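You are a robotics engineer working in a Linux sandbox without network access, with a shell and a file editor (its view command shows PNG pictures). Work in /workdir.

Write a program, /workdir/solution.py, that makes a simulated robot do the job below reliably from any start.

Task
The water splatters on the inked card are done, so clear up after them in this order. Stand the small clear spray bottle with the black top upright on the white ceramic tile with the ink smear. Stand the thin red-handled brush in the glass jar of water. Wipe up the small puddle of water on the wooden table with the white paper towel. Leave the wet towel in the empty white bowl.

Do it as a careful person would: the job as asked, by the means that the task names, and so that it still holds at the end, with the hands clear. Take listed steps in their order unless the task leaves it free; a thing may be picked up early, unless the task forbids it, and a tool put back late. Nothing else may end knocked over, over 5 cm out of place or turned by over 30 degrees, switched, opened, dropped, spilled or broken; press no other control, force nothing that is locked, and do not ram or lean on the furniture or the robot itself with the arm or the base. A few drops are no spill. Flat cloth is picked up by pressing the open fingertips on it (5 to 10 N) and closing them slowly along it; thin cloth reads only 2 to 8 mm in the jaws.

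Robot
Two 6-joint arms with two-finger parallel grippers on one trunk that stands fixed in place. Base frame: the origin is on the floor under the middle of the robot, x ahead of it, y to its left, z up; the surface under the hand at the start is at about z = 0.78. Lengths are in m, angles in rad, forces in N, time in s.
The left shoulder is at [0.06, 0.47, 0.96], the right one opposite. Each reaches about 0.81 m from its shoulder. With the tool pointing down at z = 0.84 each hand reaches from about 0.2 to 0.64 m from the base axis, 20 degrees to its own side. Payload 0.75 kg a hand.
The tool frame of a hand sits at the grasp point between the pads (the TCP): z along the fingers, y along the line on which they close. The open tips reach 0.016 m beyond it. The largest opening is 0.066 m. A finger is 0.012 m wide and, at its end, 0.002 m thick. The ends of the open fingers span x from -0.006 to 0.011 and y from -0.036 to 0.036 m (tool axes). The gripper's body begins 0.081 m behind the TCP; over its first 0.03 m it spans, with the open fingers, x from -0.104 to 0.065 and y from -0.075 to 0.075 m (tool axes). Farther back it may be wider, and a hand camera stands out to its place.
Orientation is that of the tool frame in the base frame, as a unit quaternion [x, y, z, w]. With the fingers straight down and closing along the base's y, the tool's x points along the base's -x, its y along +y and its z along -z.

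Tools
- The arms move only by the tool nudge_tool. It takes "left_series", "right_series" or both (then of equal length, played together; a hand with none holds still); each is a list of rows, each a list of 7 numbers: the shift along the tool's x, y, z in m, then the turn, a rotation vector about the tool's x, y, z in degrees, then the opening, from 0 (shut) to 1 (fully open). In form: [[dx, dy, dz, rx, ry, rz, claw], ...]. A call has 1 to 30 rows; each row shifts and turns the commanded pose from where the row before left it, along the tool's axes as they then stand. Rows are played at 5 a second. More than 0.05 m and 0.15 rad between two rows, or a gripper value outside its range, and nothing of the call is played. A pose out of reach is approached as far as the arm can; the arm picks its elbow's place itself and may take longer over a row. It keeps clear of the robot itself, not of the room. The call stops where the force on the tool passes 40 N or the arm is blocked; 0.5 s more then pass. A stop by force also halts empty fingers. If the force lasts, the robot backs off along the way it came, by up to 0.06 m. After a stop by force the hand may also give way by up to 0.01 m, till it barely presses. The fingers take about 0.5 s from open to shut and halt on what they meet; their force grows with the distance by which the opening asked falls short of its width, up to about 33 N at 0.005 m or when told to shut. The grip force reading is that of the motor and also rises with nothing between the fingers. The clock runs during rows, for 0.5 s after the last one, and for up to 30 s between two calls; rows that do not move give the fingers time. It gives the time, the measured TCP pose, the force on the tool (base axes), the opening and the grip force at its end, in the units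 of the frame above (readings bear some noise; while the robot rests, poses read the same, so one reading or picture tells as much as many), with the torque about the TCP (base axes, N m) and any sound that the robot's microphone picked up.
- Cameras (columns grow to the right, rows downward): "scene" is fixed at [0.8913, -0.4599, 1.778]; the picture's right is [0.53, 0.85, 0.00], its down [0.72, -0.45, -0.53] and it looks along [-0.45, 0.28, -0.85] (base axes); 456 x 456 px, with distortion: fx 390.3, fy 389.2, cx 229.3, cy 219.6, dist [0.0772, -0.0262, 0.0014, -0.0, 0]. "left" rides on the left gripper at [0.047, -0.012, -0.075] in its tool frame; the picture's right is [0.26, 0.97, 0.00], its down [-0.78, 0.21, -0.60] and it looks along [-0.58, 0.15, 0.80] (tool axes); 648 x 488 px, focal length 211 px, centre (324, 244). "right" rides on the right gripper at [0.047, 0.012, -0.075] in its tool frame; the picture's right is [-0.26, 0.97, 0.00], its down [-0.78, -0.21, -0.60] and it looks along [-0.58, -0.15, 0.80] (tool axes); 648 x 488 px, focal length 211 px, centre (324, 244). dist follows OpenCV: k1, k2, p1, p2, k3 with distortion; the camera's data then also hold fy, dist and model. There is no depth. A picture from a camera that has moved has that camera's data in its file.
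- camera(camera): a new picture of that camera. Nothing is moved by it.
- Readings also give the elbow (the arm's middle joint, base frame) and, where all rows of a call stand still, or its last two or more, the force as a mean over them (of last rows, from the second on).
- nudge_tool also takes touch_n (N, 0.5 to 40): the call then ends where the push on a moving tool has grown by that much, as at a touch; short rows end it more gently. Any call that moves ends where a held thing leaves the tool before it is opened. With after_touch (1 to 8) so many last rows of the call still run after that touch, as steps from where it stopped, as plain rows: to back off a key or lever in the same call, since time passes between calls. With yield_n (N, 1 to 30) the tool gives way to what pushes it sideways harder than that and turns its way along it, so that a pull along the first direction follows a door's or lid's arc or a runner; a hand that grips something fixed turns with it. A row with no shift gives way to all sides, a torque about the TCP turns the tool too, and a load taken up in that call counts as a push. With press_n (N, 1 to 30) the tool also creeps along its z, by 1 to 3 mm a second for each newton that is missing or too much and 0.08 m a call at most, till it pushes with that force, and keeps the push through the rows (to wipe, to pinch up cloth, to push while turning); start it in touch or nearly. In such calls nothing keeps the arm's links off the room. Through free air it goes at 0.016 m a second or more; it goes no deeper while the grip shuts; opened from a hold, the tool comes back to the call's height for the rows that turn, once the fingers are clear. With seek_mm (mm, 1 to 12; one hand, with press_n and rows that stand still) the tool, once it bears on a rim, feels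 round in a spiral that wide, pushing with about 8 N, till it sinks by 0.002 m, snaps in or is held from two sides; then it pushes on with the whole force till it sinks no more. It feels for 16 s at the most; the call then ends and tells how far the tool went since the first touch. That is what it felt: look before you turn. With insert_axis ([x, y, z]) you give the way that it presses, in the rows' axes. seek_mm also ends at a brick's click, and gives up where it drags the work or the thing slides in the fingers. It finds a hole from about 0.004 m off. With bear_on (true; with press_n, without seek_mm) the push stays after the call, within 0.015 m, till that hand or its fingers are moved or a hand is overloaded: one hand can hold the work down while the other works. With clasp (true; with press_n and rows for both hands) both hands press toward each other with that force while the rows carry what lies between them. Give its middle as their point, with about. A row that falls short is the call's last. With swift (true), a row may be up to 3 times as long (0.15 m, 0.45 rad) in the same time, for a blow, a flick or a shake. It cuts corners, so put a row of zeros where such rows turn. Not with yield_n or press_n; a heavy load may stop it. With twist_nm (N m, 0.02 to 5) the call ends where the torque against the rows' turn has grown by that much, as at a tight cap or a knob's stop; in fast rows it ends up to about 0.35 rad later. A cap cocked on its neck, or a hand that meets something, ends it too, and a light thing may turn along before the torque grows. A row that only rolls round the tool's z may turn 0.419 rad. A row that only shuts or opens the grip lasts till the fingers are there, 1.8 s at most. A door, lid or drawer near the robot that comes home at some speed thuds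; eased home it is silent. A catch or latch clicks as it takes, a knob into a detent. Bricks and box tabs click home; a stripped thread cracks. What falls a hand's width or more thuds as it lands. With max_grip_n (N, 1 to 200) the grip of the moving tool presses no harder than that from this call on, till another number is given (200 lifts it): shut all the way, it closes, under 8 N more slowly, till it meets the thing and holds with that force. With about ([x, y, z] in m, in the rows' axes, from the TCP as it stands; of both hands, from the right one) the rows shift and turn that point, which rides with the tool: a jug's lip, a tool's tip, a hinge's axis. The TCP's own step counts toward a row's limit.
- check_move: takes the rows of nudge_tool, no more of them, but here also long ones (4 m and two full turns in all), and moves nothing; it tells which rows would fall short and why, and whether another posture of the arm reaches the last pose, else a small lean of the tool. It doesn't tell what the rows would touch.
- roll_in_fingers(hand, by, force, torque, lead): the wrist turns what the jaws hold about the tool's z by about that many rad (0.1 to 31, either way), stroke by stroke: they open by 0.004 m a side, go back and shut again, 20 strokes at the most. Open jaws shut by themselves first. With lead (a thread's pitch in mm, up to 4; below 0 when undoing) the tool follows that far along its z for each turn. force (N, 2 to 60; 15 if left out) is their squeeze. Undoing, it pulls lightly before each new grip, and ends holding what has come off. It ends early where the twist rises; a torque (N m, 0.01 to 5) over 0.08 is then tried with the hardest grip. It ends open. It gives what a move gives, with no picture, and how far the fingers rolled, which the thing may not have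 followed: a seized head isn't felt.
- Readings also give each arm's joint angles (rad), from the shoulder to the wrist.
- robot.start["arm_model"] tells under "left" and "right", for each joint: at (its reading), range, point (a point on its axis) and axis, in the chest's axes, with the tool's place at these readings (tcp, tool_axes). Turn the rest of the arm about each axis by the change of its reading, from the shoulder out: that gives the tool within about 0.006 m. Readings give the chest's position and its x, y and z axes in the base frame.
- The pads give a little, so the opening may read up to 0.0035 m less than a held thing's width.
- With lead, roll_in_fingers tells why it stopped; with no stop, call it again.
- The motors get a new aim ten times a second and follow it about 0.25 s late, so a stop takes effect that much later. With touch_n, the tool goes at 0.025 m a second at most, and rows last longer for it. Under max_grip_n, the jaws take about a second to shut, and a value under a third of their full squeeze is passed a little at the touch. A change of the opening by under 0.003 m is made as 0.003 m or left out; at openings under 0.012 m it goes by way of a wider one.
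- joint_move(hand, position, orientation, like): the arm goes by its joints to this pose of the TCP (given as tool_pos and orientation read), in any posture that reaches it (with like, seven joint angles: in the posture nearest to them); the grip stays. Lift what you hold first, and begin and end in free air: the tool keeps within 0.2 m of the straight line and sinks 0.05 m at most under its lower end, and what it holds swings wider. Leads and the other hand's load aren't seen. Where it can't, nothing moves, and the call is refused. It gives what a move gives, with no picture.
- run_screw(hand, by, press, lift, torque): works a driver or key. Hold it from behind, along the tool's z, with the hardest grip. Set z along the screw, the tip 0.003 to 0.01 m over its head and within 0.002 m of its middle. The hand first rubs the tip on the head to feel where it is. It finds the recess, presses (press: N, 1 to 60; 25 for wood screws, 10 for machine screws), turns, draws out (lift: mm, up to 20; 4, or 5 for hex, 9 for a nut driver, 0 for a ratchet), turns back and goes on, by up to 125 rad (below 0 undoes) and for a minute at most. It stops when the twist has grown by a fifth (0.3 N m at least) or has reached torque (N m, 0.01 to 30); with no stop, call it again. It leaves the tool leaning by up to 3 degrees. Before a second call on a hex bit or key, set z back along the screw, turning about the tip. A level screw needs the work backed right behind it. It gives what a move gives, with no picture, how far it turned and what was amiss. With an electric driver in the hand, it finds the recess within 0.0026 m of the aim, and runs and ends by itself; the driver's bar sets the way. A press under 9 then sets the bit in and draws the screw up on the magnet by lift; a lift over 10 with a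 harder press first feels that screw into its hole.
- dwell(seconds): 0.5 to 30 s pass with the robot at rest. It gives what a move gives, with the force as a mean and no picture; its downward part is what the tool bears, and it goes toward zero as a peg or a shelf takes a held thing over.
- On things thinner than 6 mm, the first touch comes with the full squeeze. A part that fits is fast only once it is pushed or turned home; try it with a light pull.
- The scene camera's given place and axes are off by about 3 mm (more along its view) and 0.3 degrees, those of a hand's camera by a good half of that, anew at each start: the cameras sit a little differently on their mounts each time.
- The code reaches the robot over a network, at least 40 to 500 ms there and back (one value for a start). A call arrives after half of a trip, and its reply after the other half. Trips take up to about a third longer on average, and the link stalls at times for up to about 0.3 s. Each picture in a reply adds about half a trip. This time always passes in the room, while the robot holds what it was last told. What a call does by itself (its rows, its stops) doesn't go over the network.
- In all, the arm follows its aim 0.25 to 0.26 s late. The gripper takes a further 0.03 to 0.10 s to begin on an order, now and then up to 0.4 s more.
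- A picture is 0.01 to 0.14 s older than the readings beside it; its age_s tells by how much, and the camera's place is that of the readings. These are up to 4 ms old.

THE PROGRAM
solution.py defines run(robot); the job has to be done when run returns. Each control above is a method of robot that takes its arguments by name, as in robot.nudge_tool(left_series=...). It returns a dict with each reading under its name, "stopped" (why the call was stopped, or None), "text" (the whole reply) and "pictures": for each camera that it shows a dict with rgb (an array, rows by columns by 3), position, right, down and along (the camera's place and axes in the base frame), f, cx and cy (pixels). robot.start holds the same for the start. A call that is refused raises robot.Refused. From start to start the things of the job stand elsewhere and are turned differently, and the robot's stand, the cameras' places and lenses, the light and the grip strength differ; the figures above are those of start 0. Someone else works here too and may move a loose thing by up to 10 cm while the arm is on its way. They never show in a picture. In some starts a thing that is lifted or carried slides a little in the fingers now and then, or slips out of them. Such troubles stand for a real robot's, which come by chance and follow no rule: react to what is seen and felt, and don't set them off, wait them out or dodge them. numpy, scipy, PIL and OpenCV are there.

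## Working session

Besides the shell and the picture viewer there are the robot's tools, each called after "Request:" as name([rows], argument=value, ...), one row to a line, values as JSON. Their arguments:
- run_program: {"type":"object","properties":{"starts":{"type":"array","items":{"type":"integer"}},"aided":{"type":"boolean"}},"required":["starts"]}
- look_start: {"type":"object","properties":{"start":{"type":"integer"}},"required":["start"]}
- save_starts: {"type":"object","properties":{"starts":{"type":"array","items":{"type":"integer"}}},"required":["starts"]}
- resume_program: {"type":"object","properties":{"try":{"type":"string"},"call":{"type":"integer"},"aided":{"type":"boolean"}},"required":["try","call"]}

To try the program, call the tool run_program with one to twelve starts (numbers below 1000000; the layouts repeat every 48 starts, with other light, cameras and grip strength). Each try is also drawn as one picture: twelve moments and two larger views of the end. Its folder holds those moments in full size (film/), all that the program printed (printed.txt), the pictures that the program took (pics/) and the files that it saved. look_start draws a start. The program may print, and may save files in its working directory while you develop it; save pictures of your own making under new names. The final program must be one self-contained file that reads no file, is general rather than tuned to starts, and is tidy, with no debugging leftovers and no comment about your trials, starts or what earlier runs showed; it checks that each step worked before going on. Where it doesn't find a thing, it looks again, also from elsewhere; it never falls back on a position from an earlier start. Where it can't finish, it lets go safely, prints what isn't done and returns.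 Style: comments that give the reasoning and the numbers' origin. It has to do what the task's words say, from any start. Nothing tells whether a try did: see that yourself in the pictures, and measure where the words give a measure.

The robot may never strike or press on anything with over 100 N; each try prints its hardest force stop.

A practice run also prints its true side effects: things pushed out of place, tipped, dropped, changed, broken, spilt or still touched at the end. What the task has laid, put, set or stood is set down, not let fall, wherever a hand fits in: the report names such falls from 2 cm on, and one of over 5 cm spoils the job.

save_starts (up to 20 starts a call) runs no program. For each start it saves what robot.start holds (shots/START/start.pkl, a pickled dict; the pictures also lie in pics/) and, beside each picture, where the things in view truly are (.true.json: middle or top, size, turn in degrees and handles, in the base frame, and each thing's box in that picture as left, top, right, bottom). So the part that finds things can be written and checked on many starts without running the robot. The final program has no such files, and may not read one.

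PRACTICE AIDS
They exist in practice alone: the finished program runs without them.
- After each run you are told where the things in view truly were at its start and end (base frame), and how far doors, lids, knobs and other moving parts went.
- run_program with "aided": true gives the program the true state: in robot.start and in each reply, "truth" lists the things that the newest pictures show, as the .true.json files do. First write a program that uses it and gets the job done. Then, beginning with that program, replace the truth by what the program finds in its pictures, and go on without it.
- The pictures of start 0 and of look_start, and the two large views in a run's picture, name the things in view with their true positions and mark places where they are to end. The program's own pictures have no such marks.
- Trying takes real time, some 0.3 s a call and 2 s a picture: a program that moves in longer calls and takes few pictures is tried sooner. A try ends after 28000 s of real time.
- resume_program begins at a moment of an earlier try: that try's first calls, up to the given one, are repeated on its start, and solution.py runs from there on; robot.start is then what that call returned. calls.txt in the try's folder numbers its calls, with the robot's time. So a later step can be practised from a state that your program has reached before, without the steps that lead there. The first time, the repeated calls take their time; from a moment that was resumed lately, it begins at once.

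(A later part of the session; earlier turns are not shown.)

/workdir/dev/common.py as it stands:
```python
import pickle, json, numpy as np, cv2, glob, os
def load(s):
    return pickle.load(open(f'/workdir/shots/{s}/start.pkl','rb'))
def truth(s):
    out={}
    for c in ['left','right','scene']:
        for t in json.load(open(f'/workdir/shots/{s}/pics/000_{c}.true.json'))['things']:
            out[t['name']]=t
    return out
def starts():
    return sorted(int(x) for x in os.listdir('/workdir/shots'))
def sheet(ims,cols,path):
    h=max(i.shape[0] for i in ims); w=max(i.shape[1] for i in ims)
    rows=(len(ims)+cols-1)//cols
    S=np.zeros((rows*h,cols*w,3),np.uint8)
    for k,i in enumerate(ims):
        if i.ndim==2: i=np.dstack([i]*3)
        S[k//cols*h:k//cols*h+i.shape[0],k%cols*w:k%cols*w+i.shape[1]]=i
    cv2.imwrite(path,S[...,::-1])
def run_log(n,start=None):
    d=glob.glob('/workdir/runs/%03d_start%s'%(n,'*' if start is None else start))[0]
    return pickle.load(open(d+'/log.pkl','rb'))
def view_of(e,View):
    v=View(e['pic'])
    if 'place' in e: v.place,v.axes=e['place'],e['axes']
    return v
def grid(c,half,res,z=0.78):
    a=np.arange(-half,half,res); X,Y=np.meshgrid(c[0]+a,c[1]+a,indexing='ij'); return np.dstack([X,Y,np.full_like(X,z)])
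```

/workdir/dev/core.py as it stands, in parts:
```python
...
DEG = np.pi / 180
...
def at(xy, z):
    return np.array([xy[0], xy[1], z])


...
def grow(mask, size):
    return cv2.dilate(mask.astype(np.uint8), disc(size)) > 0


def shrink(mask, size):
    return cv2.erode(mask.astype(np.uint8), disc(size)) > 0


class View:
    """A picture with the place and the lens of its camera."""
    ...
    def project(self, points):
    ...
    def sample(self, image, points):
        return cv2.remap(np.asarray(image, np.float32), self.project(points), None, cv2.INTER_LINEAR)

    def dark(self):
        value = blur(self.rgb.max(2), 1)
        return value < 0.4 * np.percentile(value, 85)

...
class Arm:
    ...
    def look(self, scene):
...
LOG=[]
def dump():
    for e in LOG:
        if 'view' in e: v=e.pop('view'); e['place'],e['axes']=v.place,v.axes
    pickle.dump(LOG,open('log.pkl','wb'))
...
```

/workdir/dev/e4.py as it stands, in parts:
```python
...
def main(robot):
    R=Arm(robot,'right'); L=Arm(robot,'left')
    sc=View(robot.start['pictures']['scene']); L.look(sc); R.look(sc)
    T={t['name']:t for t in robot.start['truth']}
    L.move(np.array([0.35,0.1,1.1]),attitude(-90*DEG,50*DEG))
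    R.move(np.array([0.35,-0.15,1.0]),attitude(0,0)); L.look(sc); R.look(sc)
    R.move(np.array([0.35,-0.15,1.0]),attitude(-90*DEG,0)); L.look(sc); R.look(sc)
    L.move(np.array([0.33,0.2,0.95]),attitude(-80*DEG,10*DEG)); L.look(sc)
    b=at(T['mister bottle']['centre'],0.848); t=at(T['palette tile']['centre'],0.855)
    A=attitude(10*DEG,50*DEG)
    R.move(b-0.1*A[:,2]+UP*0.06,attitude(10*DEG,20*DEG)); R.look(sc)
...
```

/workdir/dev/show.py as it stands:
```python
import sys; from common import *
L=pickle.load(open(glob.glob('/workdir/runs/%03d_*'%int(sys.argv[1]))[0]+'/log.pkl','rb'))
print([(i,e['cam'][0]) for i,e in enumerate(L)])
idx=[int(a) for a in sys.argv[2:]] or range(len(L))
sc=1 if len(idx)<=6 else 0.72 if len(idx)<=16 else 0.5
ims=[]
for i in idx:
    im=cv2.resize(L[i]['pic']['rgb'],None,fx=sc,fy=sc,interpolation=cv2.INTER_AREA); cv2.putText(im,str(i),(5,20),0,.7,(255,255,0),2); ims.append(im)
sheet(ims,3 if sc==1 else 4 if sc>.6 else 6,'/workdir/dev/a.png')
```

```bash
cd /workdir/dev; cat > v1.py <<'E'
from common import *
ims=[]
for s in range(0,12):
    im=load(s)['pictures']['scene']['rgb'].copy(); cv2.putText(im,str(s),(5,20),0,.7,(255,255,0),2); ims.append(im)
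sheet(ims,4,'a.png')
print(truth(0))
E
python v1.py; cat ../runs/010_start5/printed.txt | cut -c1-260 | head -90
```

```text
{'mister bottle': {'name': 'mister bottle', 'centre': [0.42, -0.2, 0.831], 'size': [0.033, 0.033, 0.103], 'yaw': -90.0, 'tilt': 0, 'foot_top_z': [0.78, 0.883], 'box': [213, 230, 225, 249]}, 'palette tile': {'name': 'palette tile', 'centre': [0.718, -0.301, 0.783], 'size': [0.11, 0.11, 0.007], 'yaw': 151.0, 'tilt': 0, 'foot_top_z': [0.78, 0.787], 'box': [224, 330, 273, 381]}, 'round brush': {'name': 'round brush', 'centre': [0.313, -0.357, 0.784], 'size': [0.172, 0.008, 0.008], 'yaw': 97.0, 'tilt': 0, 'foot_top_z': [0.78, 0.788], 'box': [128, 225, 179, 259]}, 'water jar': {'name': 'water jar', 'centre': [0.426, -0.385, 0.823], 'size': [0.068, 0.068, 0.086], 'yaw': -146.0, 'tilt': 0, 'foot_top_z': [0.78, 0.866], 'box': [146, 253, 176, 290]}, 'paper towel': {'name': 'paper towel', 'centre': [0.62, -0.104, 0.784], 'corners': [[0.729, -0.046, 0.787], [0.525, -0.026, 0.785], [0.512, -0.163, 0.784], [0.716, -0.183, 0.785]], 'top_z': 0.787, 'own_corners': [[0.525, -0.026, 0.785], [0.512, -0.163, 0.784], [0.716, -0.183, 0.785], [0.729, -0.046, 0.787]], 'lies_open': 1.0, 'box': [248, 243, 332, 328]}, 'water dish': {'name': 'water dish', 'centre': [0.317, 0.305, 0.803], 'size': [0.156, 0.152, 0.046], 'yaw': -84.0, 'tilt': 0, 'foot_top_z': [0.78, 0.826], 'box': [311, 125, 360, 166]}, 'spray button': {'name': 'spray button', 'centre': [0.42, -0.2, 0.904], 'moves': 'slides', 'axis': [0.0, 0.0, -1.0], 'now': -0.0, 'shut_open': [0.0, 0.006], 'box': [216, 219, 222, 226]}, 'spray top': {'name': 'spray top', 'centre': [0.42, -0.2, 0.843], 'size': [0.033, 0.033, 0.11], 'yaw': -90.0, 'tilt': 0, 'foot_top_z': [0.788, 0.898], 'box': [213, 221, 225, 235]}, 'heat tool switch':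 {'name': 'heat tool switch', 'centre': [0.65, -0.43, 0.834], 'moves': 'slides', 'axis': [1.0, 0.0, 0.0], 'now': 0.0, 'shut_open': [0.0, 0.012], 'box': [183, 350, 190, 359]}, 'card offcut': {'name': 'card offcut', 'centre': [0.566, 0.237, 0.783], 'corners': [[0.61, 0.25, 0.783], [0.578, 0.281, 0.783], [0.522, 0.225, 0.783], [0.554, 0.193, 0.783]], 'top_z': 0.783, 'own_corners': [[0.578, 0.281, 0.783], [0.522, 0.225, 0.783], [0.554, 0.193, 0.783], [0.61, 0.25, 0.783]], 'lies_open': 1.0, 'box': [355, 204, 384, 221]}}
      look left match 0.67 [ 0.2 12.8 -2.4] [1.6 2.7 1.3] chi 1.3
      look right match 0.82 [ 2.1  0.1 -2.1] [-2.3 -0.1  3.3] chi 1.5
  6.3 l  22  p [0.3496 0.1018 1.1026] err [-0.4  1.8  2.6] [-0.2 -0.4  0.1] q [ 0.67  0.    1.66  0.79  0.97 -1.21] F [ 12. -11.   5.] o 0.0659 0.0  
  7.5 r  3  p [ 0.349  -0.1505  1.0006] err [-1.  -0.5  0.6] [ 0.1 -0.   0.2] q [0.83 0.23 1.46 0.03 1.43 0.88] F [-10. -11.  -4.] o 0.0659 0.1  
      look left match 0.77 [ 0.6 -4.8 -1.2] [ 0.1  0.6 -1. ] chi 1.8
      look right match 0.73 [-0.4  0.3 -0.8] [-0.   0.   0.2] chi 0.2
 12.9 r  18  p [ 0.3538 -0.1471  1.0005] err [3.8 2.9 0.5] [-0.3  0.7 -0.2] q [0.82 0.24 1.44 0.03 1.42 2.44] F [-7. -8. -3.] o 0.0659 0.1  
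      look left match 0.77 [ 1.7 -1.1 -0.6] [ 0.1  0.2 -0.2] chi 0.4
      look right match 0.71 [ 1.4 -3.5 -2.8] [-0.1  1.1  0.1] chi 6.2
 16.1 l  9  p [0.3295 0.1986 0.9497] err [-0.5 -1.4 -0.3] [0.4 0.3 0.5] q [ 0.76  0.04  1.9   0.1   1.02 -0.72] F [ 3. -1.  7.] o 0.0659 0.0  
      look left match 0.88 [ 1.2 -2.6  4.2] [0.1 0.7 0.1] chi 3.8
 21.2 r  20  p [ 0.3402 -0.0672  0.9699] err [-4.3 -3.9 -2.4] [ 0.8  0.6 -0.4] q [ 1.06  0.32  1.46 -0.28  1.14  1.04] F [-2. -4.  4.] o 0.0659 0.2  
      look right match 0.72 [0.6 0.9 3.5] [ 0.5 -0.2 -0. ] chi 2.6
 24.3 r  10  p [ 0.3775 -0.0578  0.8884] err [2.8 0.2 1.8] [-0.2 -0.3  0.3] q [ 1.16  0.44  1.8  -1.2   0.73  1.94] F [-0.  2.  6.] o 0.0659 0.0  
      look right match 0.71 [-1.5  3.1  3.4] [0.3 0.3 0.2] chi 3.6
 27.2 r  7  p [ 0.4205 -0.0491  0.8488] err [0.5 0.9 0.8] [-0.4 -0.1  0.2] q [ 1.07  0.59  1.69 -1.27  0.66  1.96] F [ -7. -13.   4.] o 0.0659 0.0  
      look right match 0.62 [-2.5  0.5  3. ] [-0.4  0.9  0. ] chi 5.4
 30.2 r hold 3 {'max_grip_n': 20} p [ 0.4199 -0.0489  0.8486] err [0. 0. 0.] [0. 0. 0.] q [ 1.07  0.6   1.69 -1.27  0.66  1.96] F [-5. -9.  4.] o 0.0285 19.7  
      look right match 0.67 [-1.1 -0.8  3. ] [0.1 0.6 0.1] chi 3.2
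      look left match 0.91 [ 0.8 -1.4  2.3] [0.1 0.4 0.1] chi 1.6
 32.9 r  6  p [ 0.4197 -0.0517  0.9055] err [-0.3 -1.7 -2.5] [0.5 0.7 0.1] q [ 1.07  0.48  1.66 -1.09  0.73  1.74] F [  1.   0. -10.] o 0.0281 17.7  
TRUE {'name': 'mister bottle', 'centre': [0.42, -0.052, 0.889], 'size': [0.033, 0.033, 0.103], 'yaw': -93.0, 'tilt': 1, 'foot_top_z': [0.837, 0.94]}
      look right match 0.69 [ 1.5 -2.5 -0.5] [ 0.  -0.1  0.5] chi 2.8
 36.0 r  10  p [ 0.6367 -0.1218  0.9081] err [-1.3  3.2  3.1] [-0.1  0.2 -0.1] q [ 0.6   0.73  1.2  -0.65  0.43  0.9 ] F [-17. -11.   2.] o 0.0281 17.9  
TRUE {'name': 'mister bottle', 'centre': [0.637, -0.129, 0.888], 'size': [0.033, 0.033, 0.103], 'yaw': -88.0, 'tilt': 1, 'foot_top_z': [0.836, 0.94]}
      look right match 0.70 [-3.1 -4.8 -6.4] [-1.2 -1.3  0.1] chi 18.5
 38.4 r  6  p [ 0.6393 -0.1261  0.8689] err [ 1.3 -1.1 -1.1] [-0.1 -0.5 -0.5] q [ 0.6   0.79  1.23 -0.79  0.35  1.04] F [2. 3. 5.] o 0.0281 18.0  
 39.6 r  15 {'touch_n': 4} p [ 0.637  -0.1266  0.862 ] err [-1.  -1.6 22. ] [-0.2  0.5 -0.4] q [ 0.6   0.8   1.23 -0.76  0.36  1.02] F [-2. -3. -2.] o 0.0281 17.6 stopped in row 3 (right hand): the force on the tool changed by as much as was asked; the command
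TRUE {'name': 'mister bottle', 'centre': [0.638, -0.131, 0.845], 'size': [0.033, 0.033, 0.103], 'yaw': -88.0, 'tilt': 1, 'foot_top_z': [0.793, 0.897]}
      look right match 0.70 [-0.5 -2.  -3.7] [-0.6 -1.2  0.5] chi 11.8
 41.8 r  4  p [ 0.6354 -0.1297  0.858 ] err [0. 0. 0.] [0. 0. 0.] q [ 0.6   0.8   1.23 -0.73  0.37  0.98] F [-5. -4. -3.] o 0.0659 0.2  
 43.8 r  7  p [ 0.5889 -0.1365  0.9189] err [ 2.7  2.4 19. ] [-0.3 -1.9  0.4] q [ 0.64  0.56  1.49 -0.94  0.35  1.24] F [17. 11. -6.] o 0.0659 0.0  
TRUE {'name': 'mister bottle', 'centre': [0.638, -0.131, 0.838], 'size': [0.033, 0.033, 0.103], 'yaw': -88.0, 'tilt': 0, 'foot_top_z': [0.787, 0.89]}
      look right match 0.78 [-5.6  0.2 -2.4] [-0.4 -1.4 -0.3] chi 13.3
 46.0 r  5  p [ 0.5627 -0.1453  1.0195] err [-1.3 -0.5  0.2] [ 0.2 -0.3  0.2] q [ 0.66  0.36  1.44 -0.57  0.56  0.84] F [ 0.  2. -8.] o 0.0659 0.0  
 49.6 r  15  p [ 0.389  -0.4066  0.9956] err [ 2.4 -2.9 -1.7] [-0.   0.8 -0.2] q [ 0.16 -0.05  1.84  0.04  1.34  1.  ] F [14.  4.  1.] o 0.0659 0.0  
      look right match 0.69 [-2.4  0.7 -1.7] [-0.7  0.2 -0.3] chi 3.1
 52.0 r  6  p [ 0.3859 -0.4013  0.8479] err [-0.7  2.4  0.7] [-0.2 -0.3  0.1] q [0.   0.34 1.93 0.36 1.18 0.68] F [-2.  1.  6.] o 0.0331 0.1  
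      look right match 0.76 [-4.  -1.5  0.1] [-0.1 -0.1  0.4] chi 4.6
 54.5 r  7  p [ 0.3879 -0.4036  0.8131] err [1.2 0.1 0.8] [-0.2 -0.1  0.1] q [-0.    0.43  1.93  0.38  1.1   0.63] F [3. 2. 7.] o 0.0331 0.2  
      look right match 0.05 [-1.8 -0.6  0.1] [-0.2 -0.1  0.4] chi 2.0
 57.8 r  16 {'touch_n': 3} p [ 0.3854 -0.4047  0.7954] err [-1.3 -1.  13.2] [-0.2  0.   0.2] q [-0.01  0.47  1.94  0.39  1.05  0.61] F [-1.  0. -1.] o 0.0331 0.0 stopped in row 11 (right hand): the force on the tool changed by as much as was asked; the command
      look right match 0.05 [-1.8 -0.1  0.4] [-0.2 -0.1  0.5] chi 2.5
 59.6 r hold 3 {'max_grip_n': 200} p [ 0.3832 -0.4045  0.7963] err [0. 0. 0.] [0. 0. 0.] q [-0.01  0.47  1.94  0.39  1.07  0.61] F [-4.  1. -0.] o 0.0 24.8  
      look right match 0.12 [-1.5 -0.6  0.1] [-0.2 -0.1  0.3] chi 1.5
 62.0 r  7  p [ 0.3893 -0.404   0.8607] err [ 2.7 -0.3  3.4] [ 0.1 -0.6 -0.5] q [-0.    0.33  1.89  0.35  1.23  0.68] F [  0.  -0. -10.] o 0.0 26.2  
TRUE {'name': 'round brush', 'centre': [0.311, -0.31, 0.784], 'size': [0.172, 0.008, 0.008], 'yaw': 135.0, 'tilt': 22, 'foot_top_z': [0.778, 0.789]}
      look right match 0.20 [-1.3 -0.3  0.4] [-0.1 -0.   0.4] chi 1.4
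 64.6 r  7  p [ 0.388  -0.4052  1.0156] err [ 1.4 -1.5 -1.7] [-0.  -0.   0.6] q [-0.01  0.12  1.63  0.34  1.69  0.83] F [ 1.  1. -8.] o 0.0 25.8  
[ 0.1027 -0.      0.0625]
 69.4 r  21  p [ 0.3511 -0.2435  1.0174] err [-5.3  1.1  3.6] [ 0.1 -0.2 -0.5] q [ 0.64 -0.38  2.29  0.04  0.42  0.03] F [11.  7.  3.] o 0.0 26.1  
      look right match 0.68 [2.1 1.8 1.6] [-0.1  0.1 -0.1] chi 1.6
TRUE {'name': 'round brush', 'centre': [0.311, -0.31, 0.784], 'size': [0.172, 0.008, 0.008], 'yaw': 135.0, 'tilt': 22, 'foot_top_z': [0.778, 0.789]}
      look left match 0.87 [ 0.6 -0.7  1.8] [-0.   0.4  0.1] chi 1.0
 71.8 r  4  p [ 0.4297 -0.1905  1.0021] err [ 1.7 -0.5 -1.7] [-0.2 -0.  -0.1] q [ 0.62 -0.05  2.02  0.09  0.36 -0.02] F [-11.  -7.  -1.] o 0.0 25.9  
      look right match 0.81 [ 1.8 -0.7 -0.9] [0.1 0.1 0.3] chi 1.4
TRUE {'name': 'round brush', 'centre': [0.311, -0.31, 0.784], 'size': [0.172, 0.008, 0.008], 'yaw': 135.0, 'tilt': 22, 'foot_top_z': [0.778, 0.789]}
      look left match 0.87 [ 0.5 -0.6  1.4] [-0.   0.3  0. ] chi 0.7
 76.0 r  12  p [ 0.4275 -0.1878  0.9087] err [-0.5  2.3  0.8] [-0.3  0.  -0.2] q [ 0.63  0.13  2.17  0.28  0.04 -0.21] F [ 3. -2.  7.] o 0.0 25.7  
      look right match 0.65 [1.4 0.8 0.4] [-0.   0.4  0.3] chi 1.8
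TRUE {'name': 'round brush', 'centre': [0.311, -0.31, 0.784], 'size': [0.172, 0.008, 0.008], 'yaw': 135.0, 'tilt': 22, 'foot_top_z': [0.778, 0.789]}
      look left match 0.88 [ 0.4 -0.5  1.1] [-0.   0.2  0. ] chi 0.4
 78.4 r  4  p [ 0.427  -0.1872  0.9083] err [0. 0. 0.] [0. 0. 0.] q [ 0.63  0.13  2.17  0.26  0.04 -0.18] F [ 1. -1.  6.] o 0.0261 0.1  
 80.9 r  9  p [ 0.3862 -0.2268  0.9665] err [ 3.1 -2.4  2.1] [0.3 0.3 0.1] q [ 0.61 -0.17  2.28  0.09  0.22 -0.03] F [12.  8. -4.] o 0.0261 0.0  
      look right match 0.70 [1.7 0.6 0.5] [-0.1  0.3  0.1] chi 1.1
TRUE {'name': 'round brush', 'centre': [0.311, -0.31, 0.784], 'size': [0.172, 0.008, 0.008], 'yaw': 135.0, 'tilt': 22, 'foot_top_z': [0.778, 0.789]}
      look left match 0.87 [ 0.4 -0.4  1. ] [-0.   0.2  0. ] chi 0.4
                                                                                                                                                                                                                                                                    
```

View /workdir/dev/a.png

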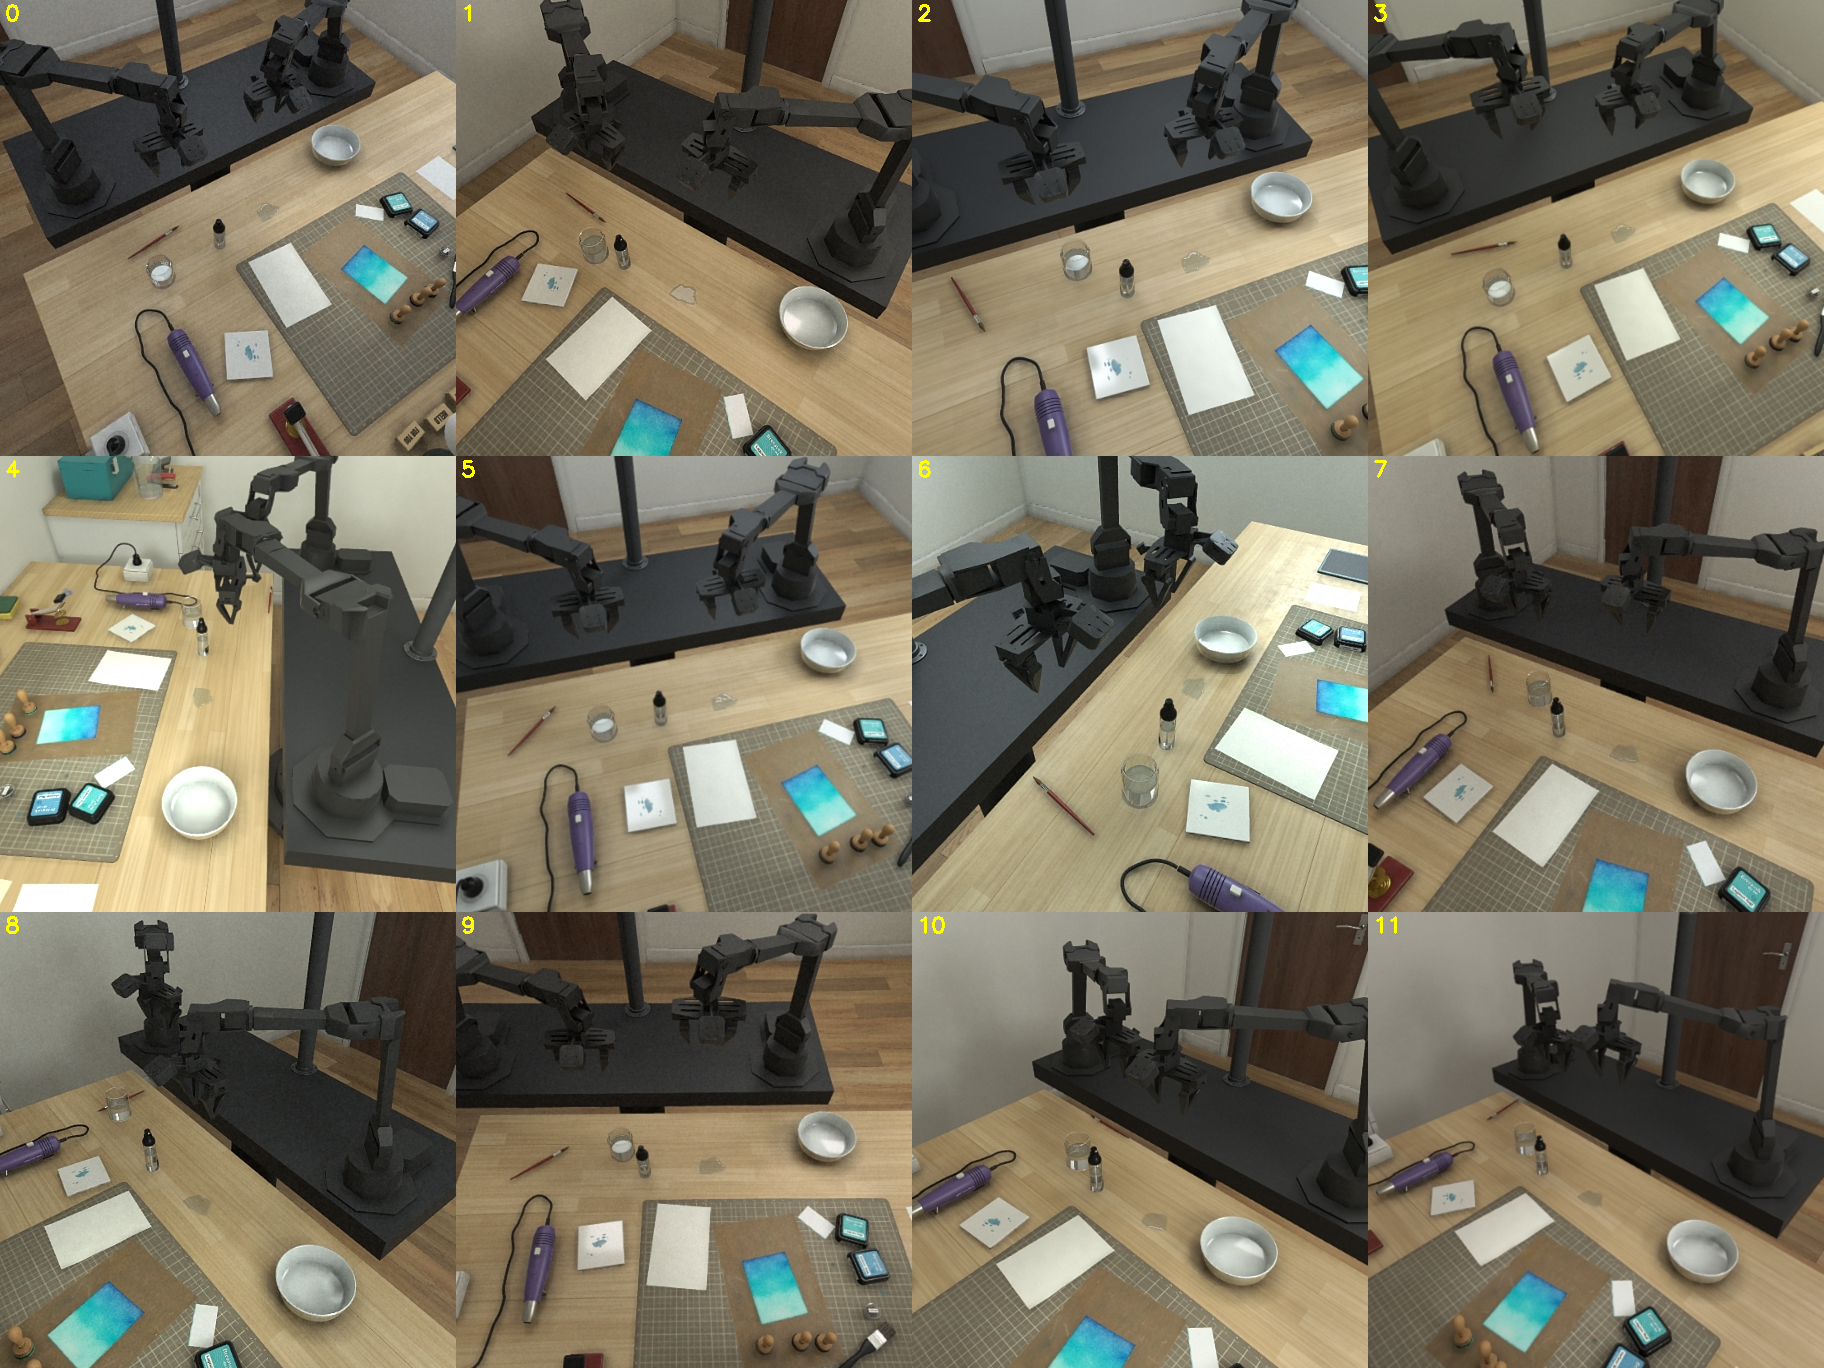

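```bash
cd /workdir/dev; python show.py 10 0 1 2 3 5 6 7 8 9 10 13 15 17 19 20 21
```

```text
[(0, 'l'), (1, 'r'), (2, 'l'), (3, 'r'), (4, 'l'), (5, 'r'), (6, 'l'), (7, 'r'), (8, 'r'), (9, 'r'), (10, 'r'), (11, 'l'), (12, 's'), (13, 'r'), (14, 's'), (15, 'r'), (16, 's'), (17, 'r'), (18, 's'), (19, 'r'), (20, 'r'), (21, 'r'), (22, 'r'), (23, 'r'), (24, 'r'), (25, 's'), (26, 'r'), (27, 'r'), (28, 's'), (29, 'l'), (30, 'r'), (31, 's'), (32, 'l'), (33, 'r'), (34, 's'), (35, 'l'), (36, 'r'), (37, 's'), (38, 'l')]
```

View /workdir/dev/a.png

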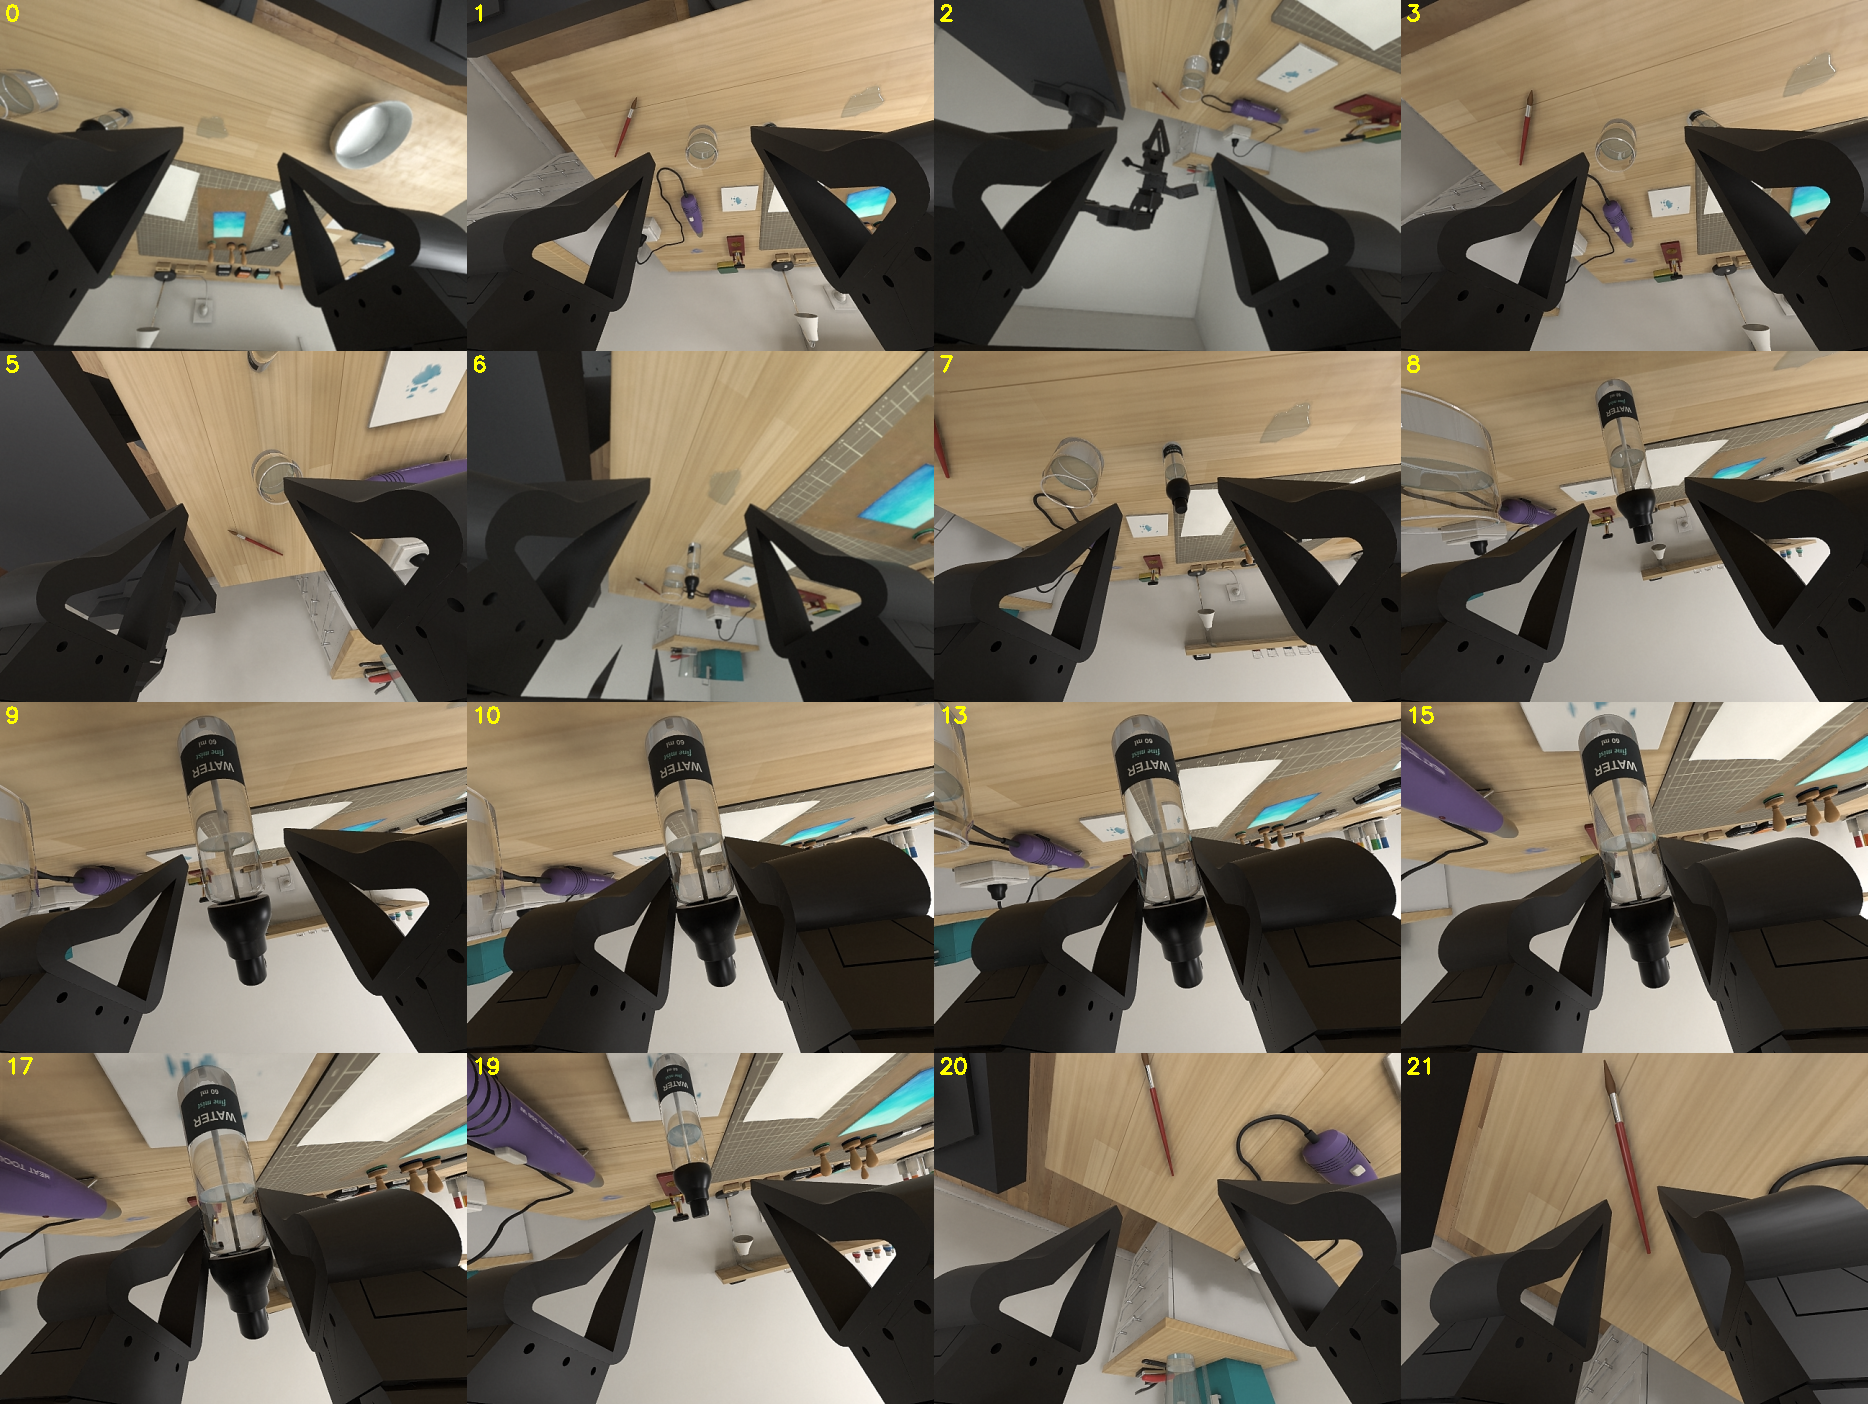

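```bash
cd /workdir/dev; cat > cache.py <<'E'
# calibrated start views for all saved starts
from common import *
import core, io, contextlib
class Fake:
    def __init__(s,st): s.start=st
    def camera(s,camera): return {'pictures':{camera:s.start['pictures'][camera]}}
out={}
for s in starts():
    st=load(s); f=Fake(st); sc=core.View(st['pictures']['scene']); out[s]={}
    for side in ('left','right'):
        with contextlib.redirect_stdout(io.StringIO()): v=core.Arm(f,side).look(sc)
        out[s][side]=(v.place,v.axes)
    core.LOG.clear()
pickle.dump(out,open('cal.pkl','wb'))
E
time python cache.py
cat > c1.py <<'E'
from common import *
from core import *
cal=pickle.load(open('cal.pkl','rb'))
R={}
for s in starts():
    st=load(s); T=truth(s)
    for cam in ('scene','right','left'):
        v=View(st['pictures'][cam])
        if cam!='scene': v.place,v.axes=cal[s][cam]
        r,g,b=np.moveaxis(np.log(v.rgb.astype(np.float32)+12),-1,0)
        F=np.dstack([(r+g+b)/3,r-b,r-g,~grow(shrink(v.dark(),9),15)])
        def get(P,name,rel=None):
            x=v.sample(F,np.asarray(P,float).reshape(1,-1,3))[0]; x=x[x[:,3]>.99]
            if len(x)<len(np.reshape(P,(-1,3)))*0.3: return
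            m=np.median(x[:,:3],0); R.setdefault((name,cam=='scene'),[]).append(m-(0 if rel is None else rel)); return m
        X,Y=np.meshgrid(np.arange(.24,.48,.01),np.arange(-.45,.5,.01))
        w=get(np.dstack([X,Y,X*0+.78]),'wood')
        c=np.array(T['paper towel']['centre']); y0=c[1]-.096
        get(grid(c,.04,.01),'towel',w); get(grid(c,.04,.01),'towelabs')
        t=np.array(T['palette tile']['centre']); a=np.arange(0,6.28,.3)
        get(at(t,.787)+.045*np.c_[np.cos(a),np.sin(a),0*a],'tile',w); get(grid(t,.004,.002,.787),'smear',w)
        get(grid(T['water dish']['centre'],.04,.01,.826),'bowl',w)
        bb=T['mister bottle']['centre']
        get([at(bb,z) for z in (.875,.88,.885,.89)],'cap',w)
        br=T['round brush']; d=np.array([np.cos(br['yaw']*DEG),np.sin(br['yaw']*DEG),0])
        get([br['centre']+d*k for k in np.arange(-.03,.03,.005)],'handle',w)
        get([br['centre']+d*k for k in np.arange(.043,.058,.003)],'ferrule',w)
        get([br['centre']+d*k for k in np.arange(.064,.075,.003)],'bristle',w)
        get(grid([bb[0]-.02,y0+.18],.012,.004),'puddle',w)
        get(grid([c[0]-.1,y0+.25],.012,.004),'mat',w)
        get(grid(T['water jar']['centre'],.015,.004,.823),'jarwater',w)
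for k in sorted(R):
    a=np.array(R[k]); print(k,len(a),' | '.join(str(np.percentile(a[:,i],[0,10,50,90,100]).round(2)) for i in range(3)))
E
python c1.py
```

```text
('bowl', False) 64 [0.01 0.06 0.19 0.3  0.38] | [-0.42 -0.41 -0.39 -0.37 -0.36] | [-0.16 -0.16 -0.15 -0.15 -0.14]
('bowl', True) 60 [-0.07  0.01  0.24  0.35  0.4 ] | [-0.42 -0.41 -0.39 -0.34 -0.33] | [-0.16 -0.16 -0.15 -0.14 -0.14]
('bristle', False) 84 [-1.01 -0.79 -0.43 -0.19  0.06] | [-0.34 -0.13  0.04  0.23  0.35] | [-0.12 -0.02  0.03  0.14  0.18]
('bristle', True) 58 [-1.19 -0.87 -0.53 -0.21 -0.08] | [-0.21 -0.08  0.06  0.28  0.42] | [-0.07 -0.02  0.03  0.12  0.18]
('cap', False) 2 [-0.38 -0.34 -0.19 -0.03  0.  ] | [-0.17 -0.15 -0.07  0.02  0.04] | [-0.07 -0.06 -0.03  0.    0.01]
('cap', True) 7 [-1.62 -1.48 -1.21 -1.05 -0.97] | [-0.37 -0.37 -0.32 -0.28 -0.22] | [-0.14 -0.13 -0.13 -0.1  -0.08]
('ferrule', False) 85 [-0.9  -0.65 -0.28  0.04  0.23] | [-0.36 -0.31 -0.06  0.05  0.34] | [-0.12 -0.1  -0.01  0.03  0.45]
('ferrule', True) 60 [-1.04 -0.63 -0.32 -0.11  0.39] | [-0.25 -0.19 -0.05  0.08  0.62] | [-0.08 -0.06 -0.01  0.08  0.53]
('handle', False) 86 [-0.92 -0.84 -0.61 -0.28 -0.16] | [-0.03  0.03  0.29  0.45  0.58] | [0.   0.03 0.36 0.59 0.66]
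('handle', True) 60 [-1.14 -0.96 -0.71 -0.3  -0.12] | [-0.23  0.04  0.26  0.45  0.71] | [-0.08  0.06  0.26  0.42  0.5 ]
('jarwater', False) 104 [-0.35 -0.29 -0.24 -0.18 -0.13] | [-0.24 -0.2  -0.15 -0.12 -0.1 ] | [-0.1  -0.08 -0.07 -0.05 -0.05]
('jarwater', True) 60 [-0.32 -0.29 -0.22  0.01  0.32] | [-0.36 -0.25 -0.18 -0.14 -0.09] | [-0.14 -0.1  -0.08 -0.06 -0.05]
('mat', False) 79 [-0.26 -0.22 -0.18 -0.12 -0.06] | [-0.22 -0.21 -0.18 -0.15 -0.13] | [-0.09 -0.08 -0.07 -0.06 -0.05]
('mat', True) 60 [-0.22 -0.2  -0.16 -0.12 -0.09] | [-0.22 -0.21 -0.17 -0.14 -0.12] | [-0.08 -0.08 -0.07 -0.06 -0.05]
('puddle', False) 118 [-0.15 -0.12 -0.07  0.01  0.05] | [-0.14 -0.11 -0.08 -0.05 -0.  ] | [-0.06 -0.05 -0.04 -0.03  0.  ]
('puddle', True) 60 [-0.14 -0.11 -0.07 -0.01  0.17] | [-0.23 -0.1  -0.07 -0.06 -0.05] | [-0.08 -0.05 -0.04 -0.03 -0.03]
('smear', False) 68 [-0.16 -0.11 -0.01  0.27  0.38] | [-0.74 -0.7  -0.55 -0.37 -0.31] | [-0.43 -0.39 -0.27 -0.14 -0.11]
('smear', True) 60 [-0.22 -0.15 -0.01  0.21  0.38] | [-0.73 -0.67 -0.57 -0.37 -0.3 ] | [-0.42 -0.38 -0.29 -0.14 -0.12]
('tile', False) 69 [-0.04  0.22  0.28  0.33  0.37] | [-0.35 -0.34 -0.33 -0.32 -0.08] | [-0.12 -0.12 -0.12 -0.11 -0.03]
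('tile', True) 60 [0.15 0.2  0.25 0.32 0.38] | [-0.35 -0.34 -0.32 -0.3  -0.29] | [-0.13 -0.12 -0.12 -0.11 -0.11]
('towel', False) 68 [0.34 0.36 0.41 0.44 0.5 ] | [-0.37 -0.36 -0.34 -0.32 -0.3 ] | [-0.14 -0.14 -0.13 -0.12 -0.09]
('towel', True) 60 [0.29 0.34 0.41 0.46 0.48] | [-0.42 -0.35 -0.32 -0.29 -0.27] | [-0.14 -0.13 -0.12 -0.11 -0.08]
('towelabs', False) 68 [5.22 5.29 5.4  5.51 5.58] | [-0.06  0.01  0.05  0.1   0.15] | [-0.07 -0.04 -0.02  0.02  0.05]
('towelabs', True) 60 [5.25 5.33 5.39 5.49 5.59] | [-0.15 -0.01  0.06  0.1   0.13] | [-0.14 -0.05 -0.01  0.01  0.04]
('wood', False) 120 [4.81 4.91 4.99 5.11 5.21] | [0.24 0.31 0.39 0.46 0.51] | [0.03 0.08 0.11 0.15 0.19]
('wood', True) 60 [4.86 4.91 5.   5.1  5.22] | [0.18 0.29 0.37 0.45 0.47] | [-0.01  0.07  0.11  0.14  0.16]
real	0m56.962s
user	0m56.352s
sys	0m0.664s
```

```bash
cd /workdir/dev; cat > f1.py <<'E'
from common import *
from core import *
L=run_log(10)
ims=[]
FING=np.array([[-0.007,0,0.017],[0.012,0,0.017],[0.012,0.003,0.017],[-0.007,0.003,0.017],[-0.032,0,-0.035],[0.022,0.003,-0.02],[0.024,0.03,-0.04],[0.03,0.04,-0.07],[0.03,0,-0.07],[-0.032,0,-0.09],[-0.032,0.03,-0.04],[-0.0,0.05,-0.09]])
for i in (9,10,21,24,0,6):
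    e=L[i]; v=View(e['pic']); im=v.rgb.copy(); im=(255*(im/255.)**0.6).astype(np.uint8)
    for s in (1,-1):
        P=(FING+[0,e['open']/2,0])*[1,s,1]
        px=v.project(e['p']+P@e['R'].T)
        ok=px[:,0]>-9e3
        cv2.polylines(im,[cv2.convexHull(px[ok].astype(np.int32))],True,(255,255,0),1)
        for k,p in enumerate(px):
            if abs(p).max()<2000: cv2.circle(im,tuple(p.astype(int)),2,(255,0,0),-1); cv2.putText(im,str(k),tuple(p.astype(int)),0,.4,(0,255,0))
    ims.append(im)
sheet(ims,3,'a.png')
E
python f1.py
```

```text
(no output)
```

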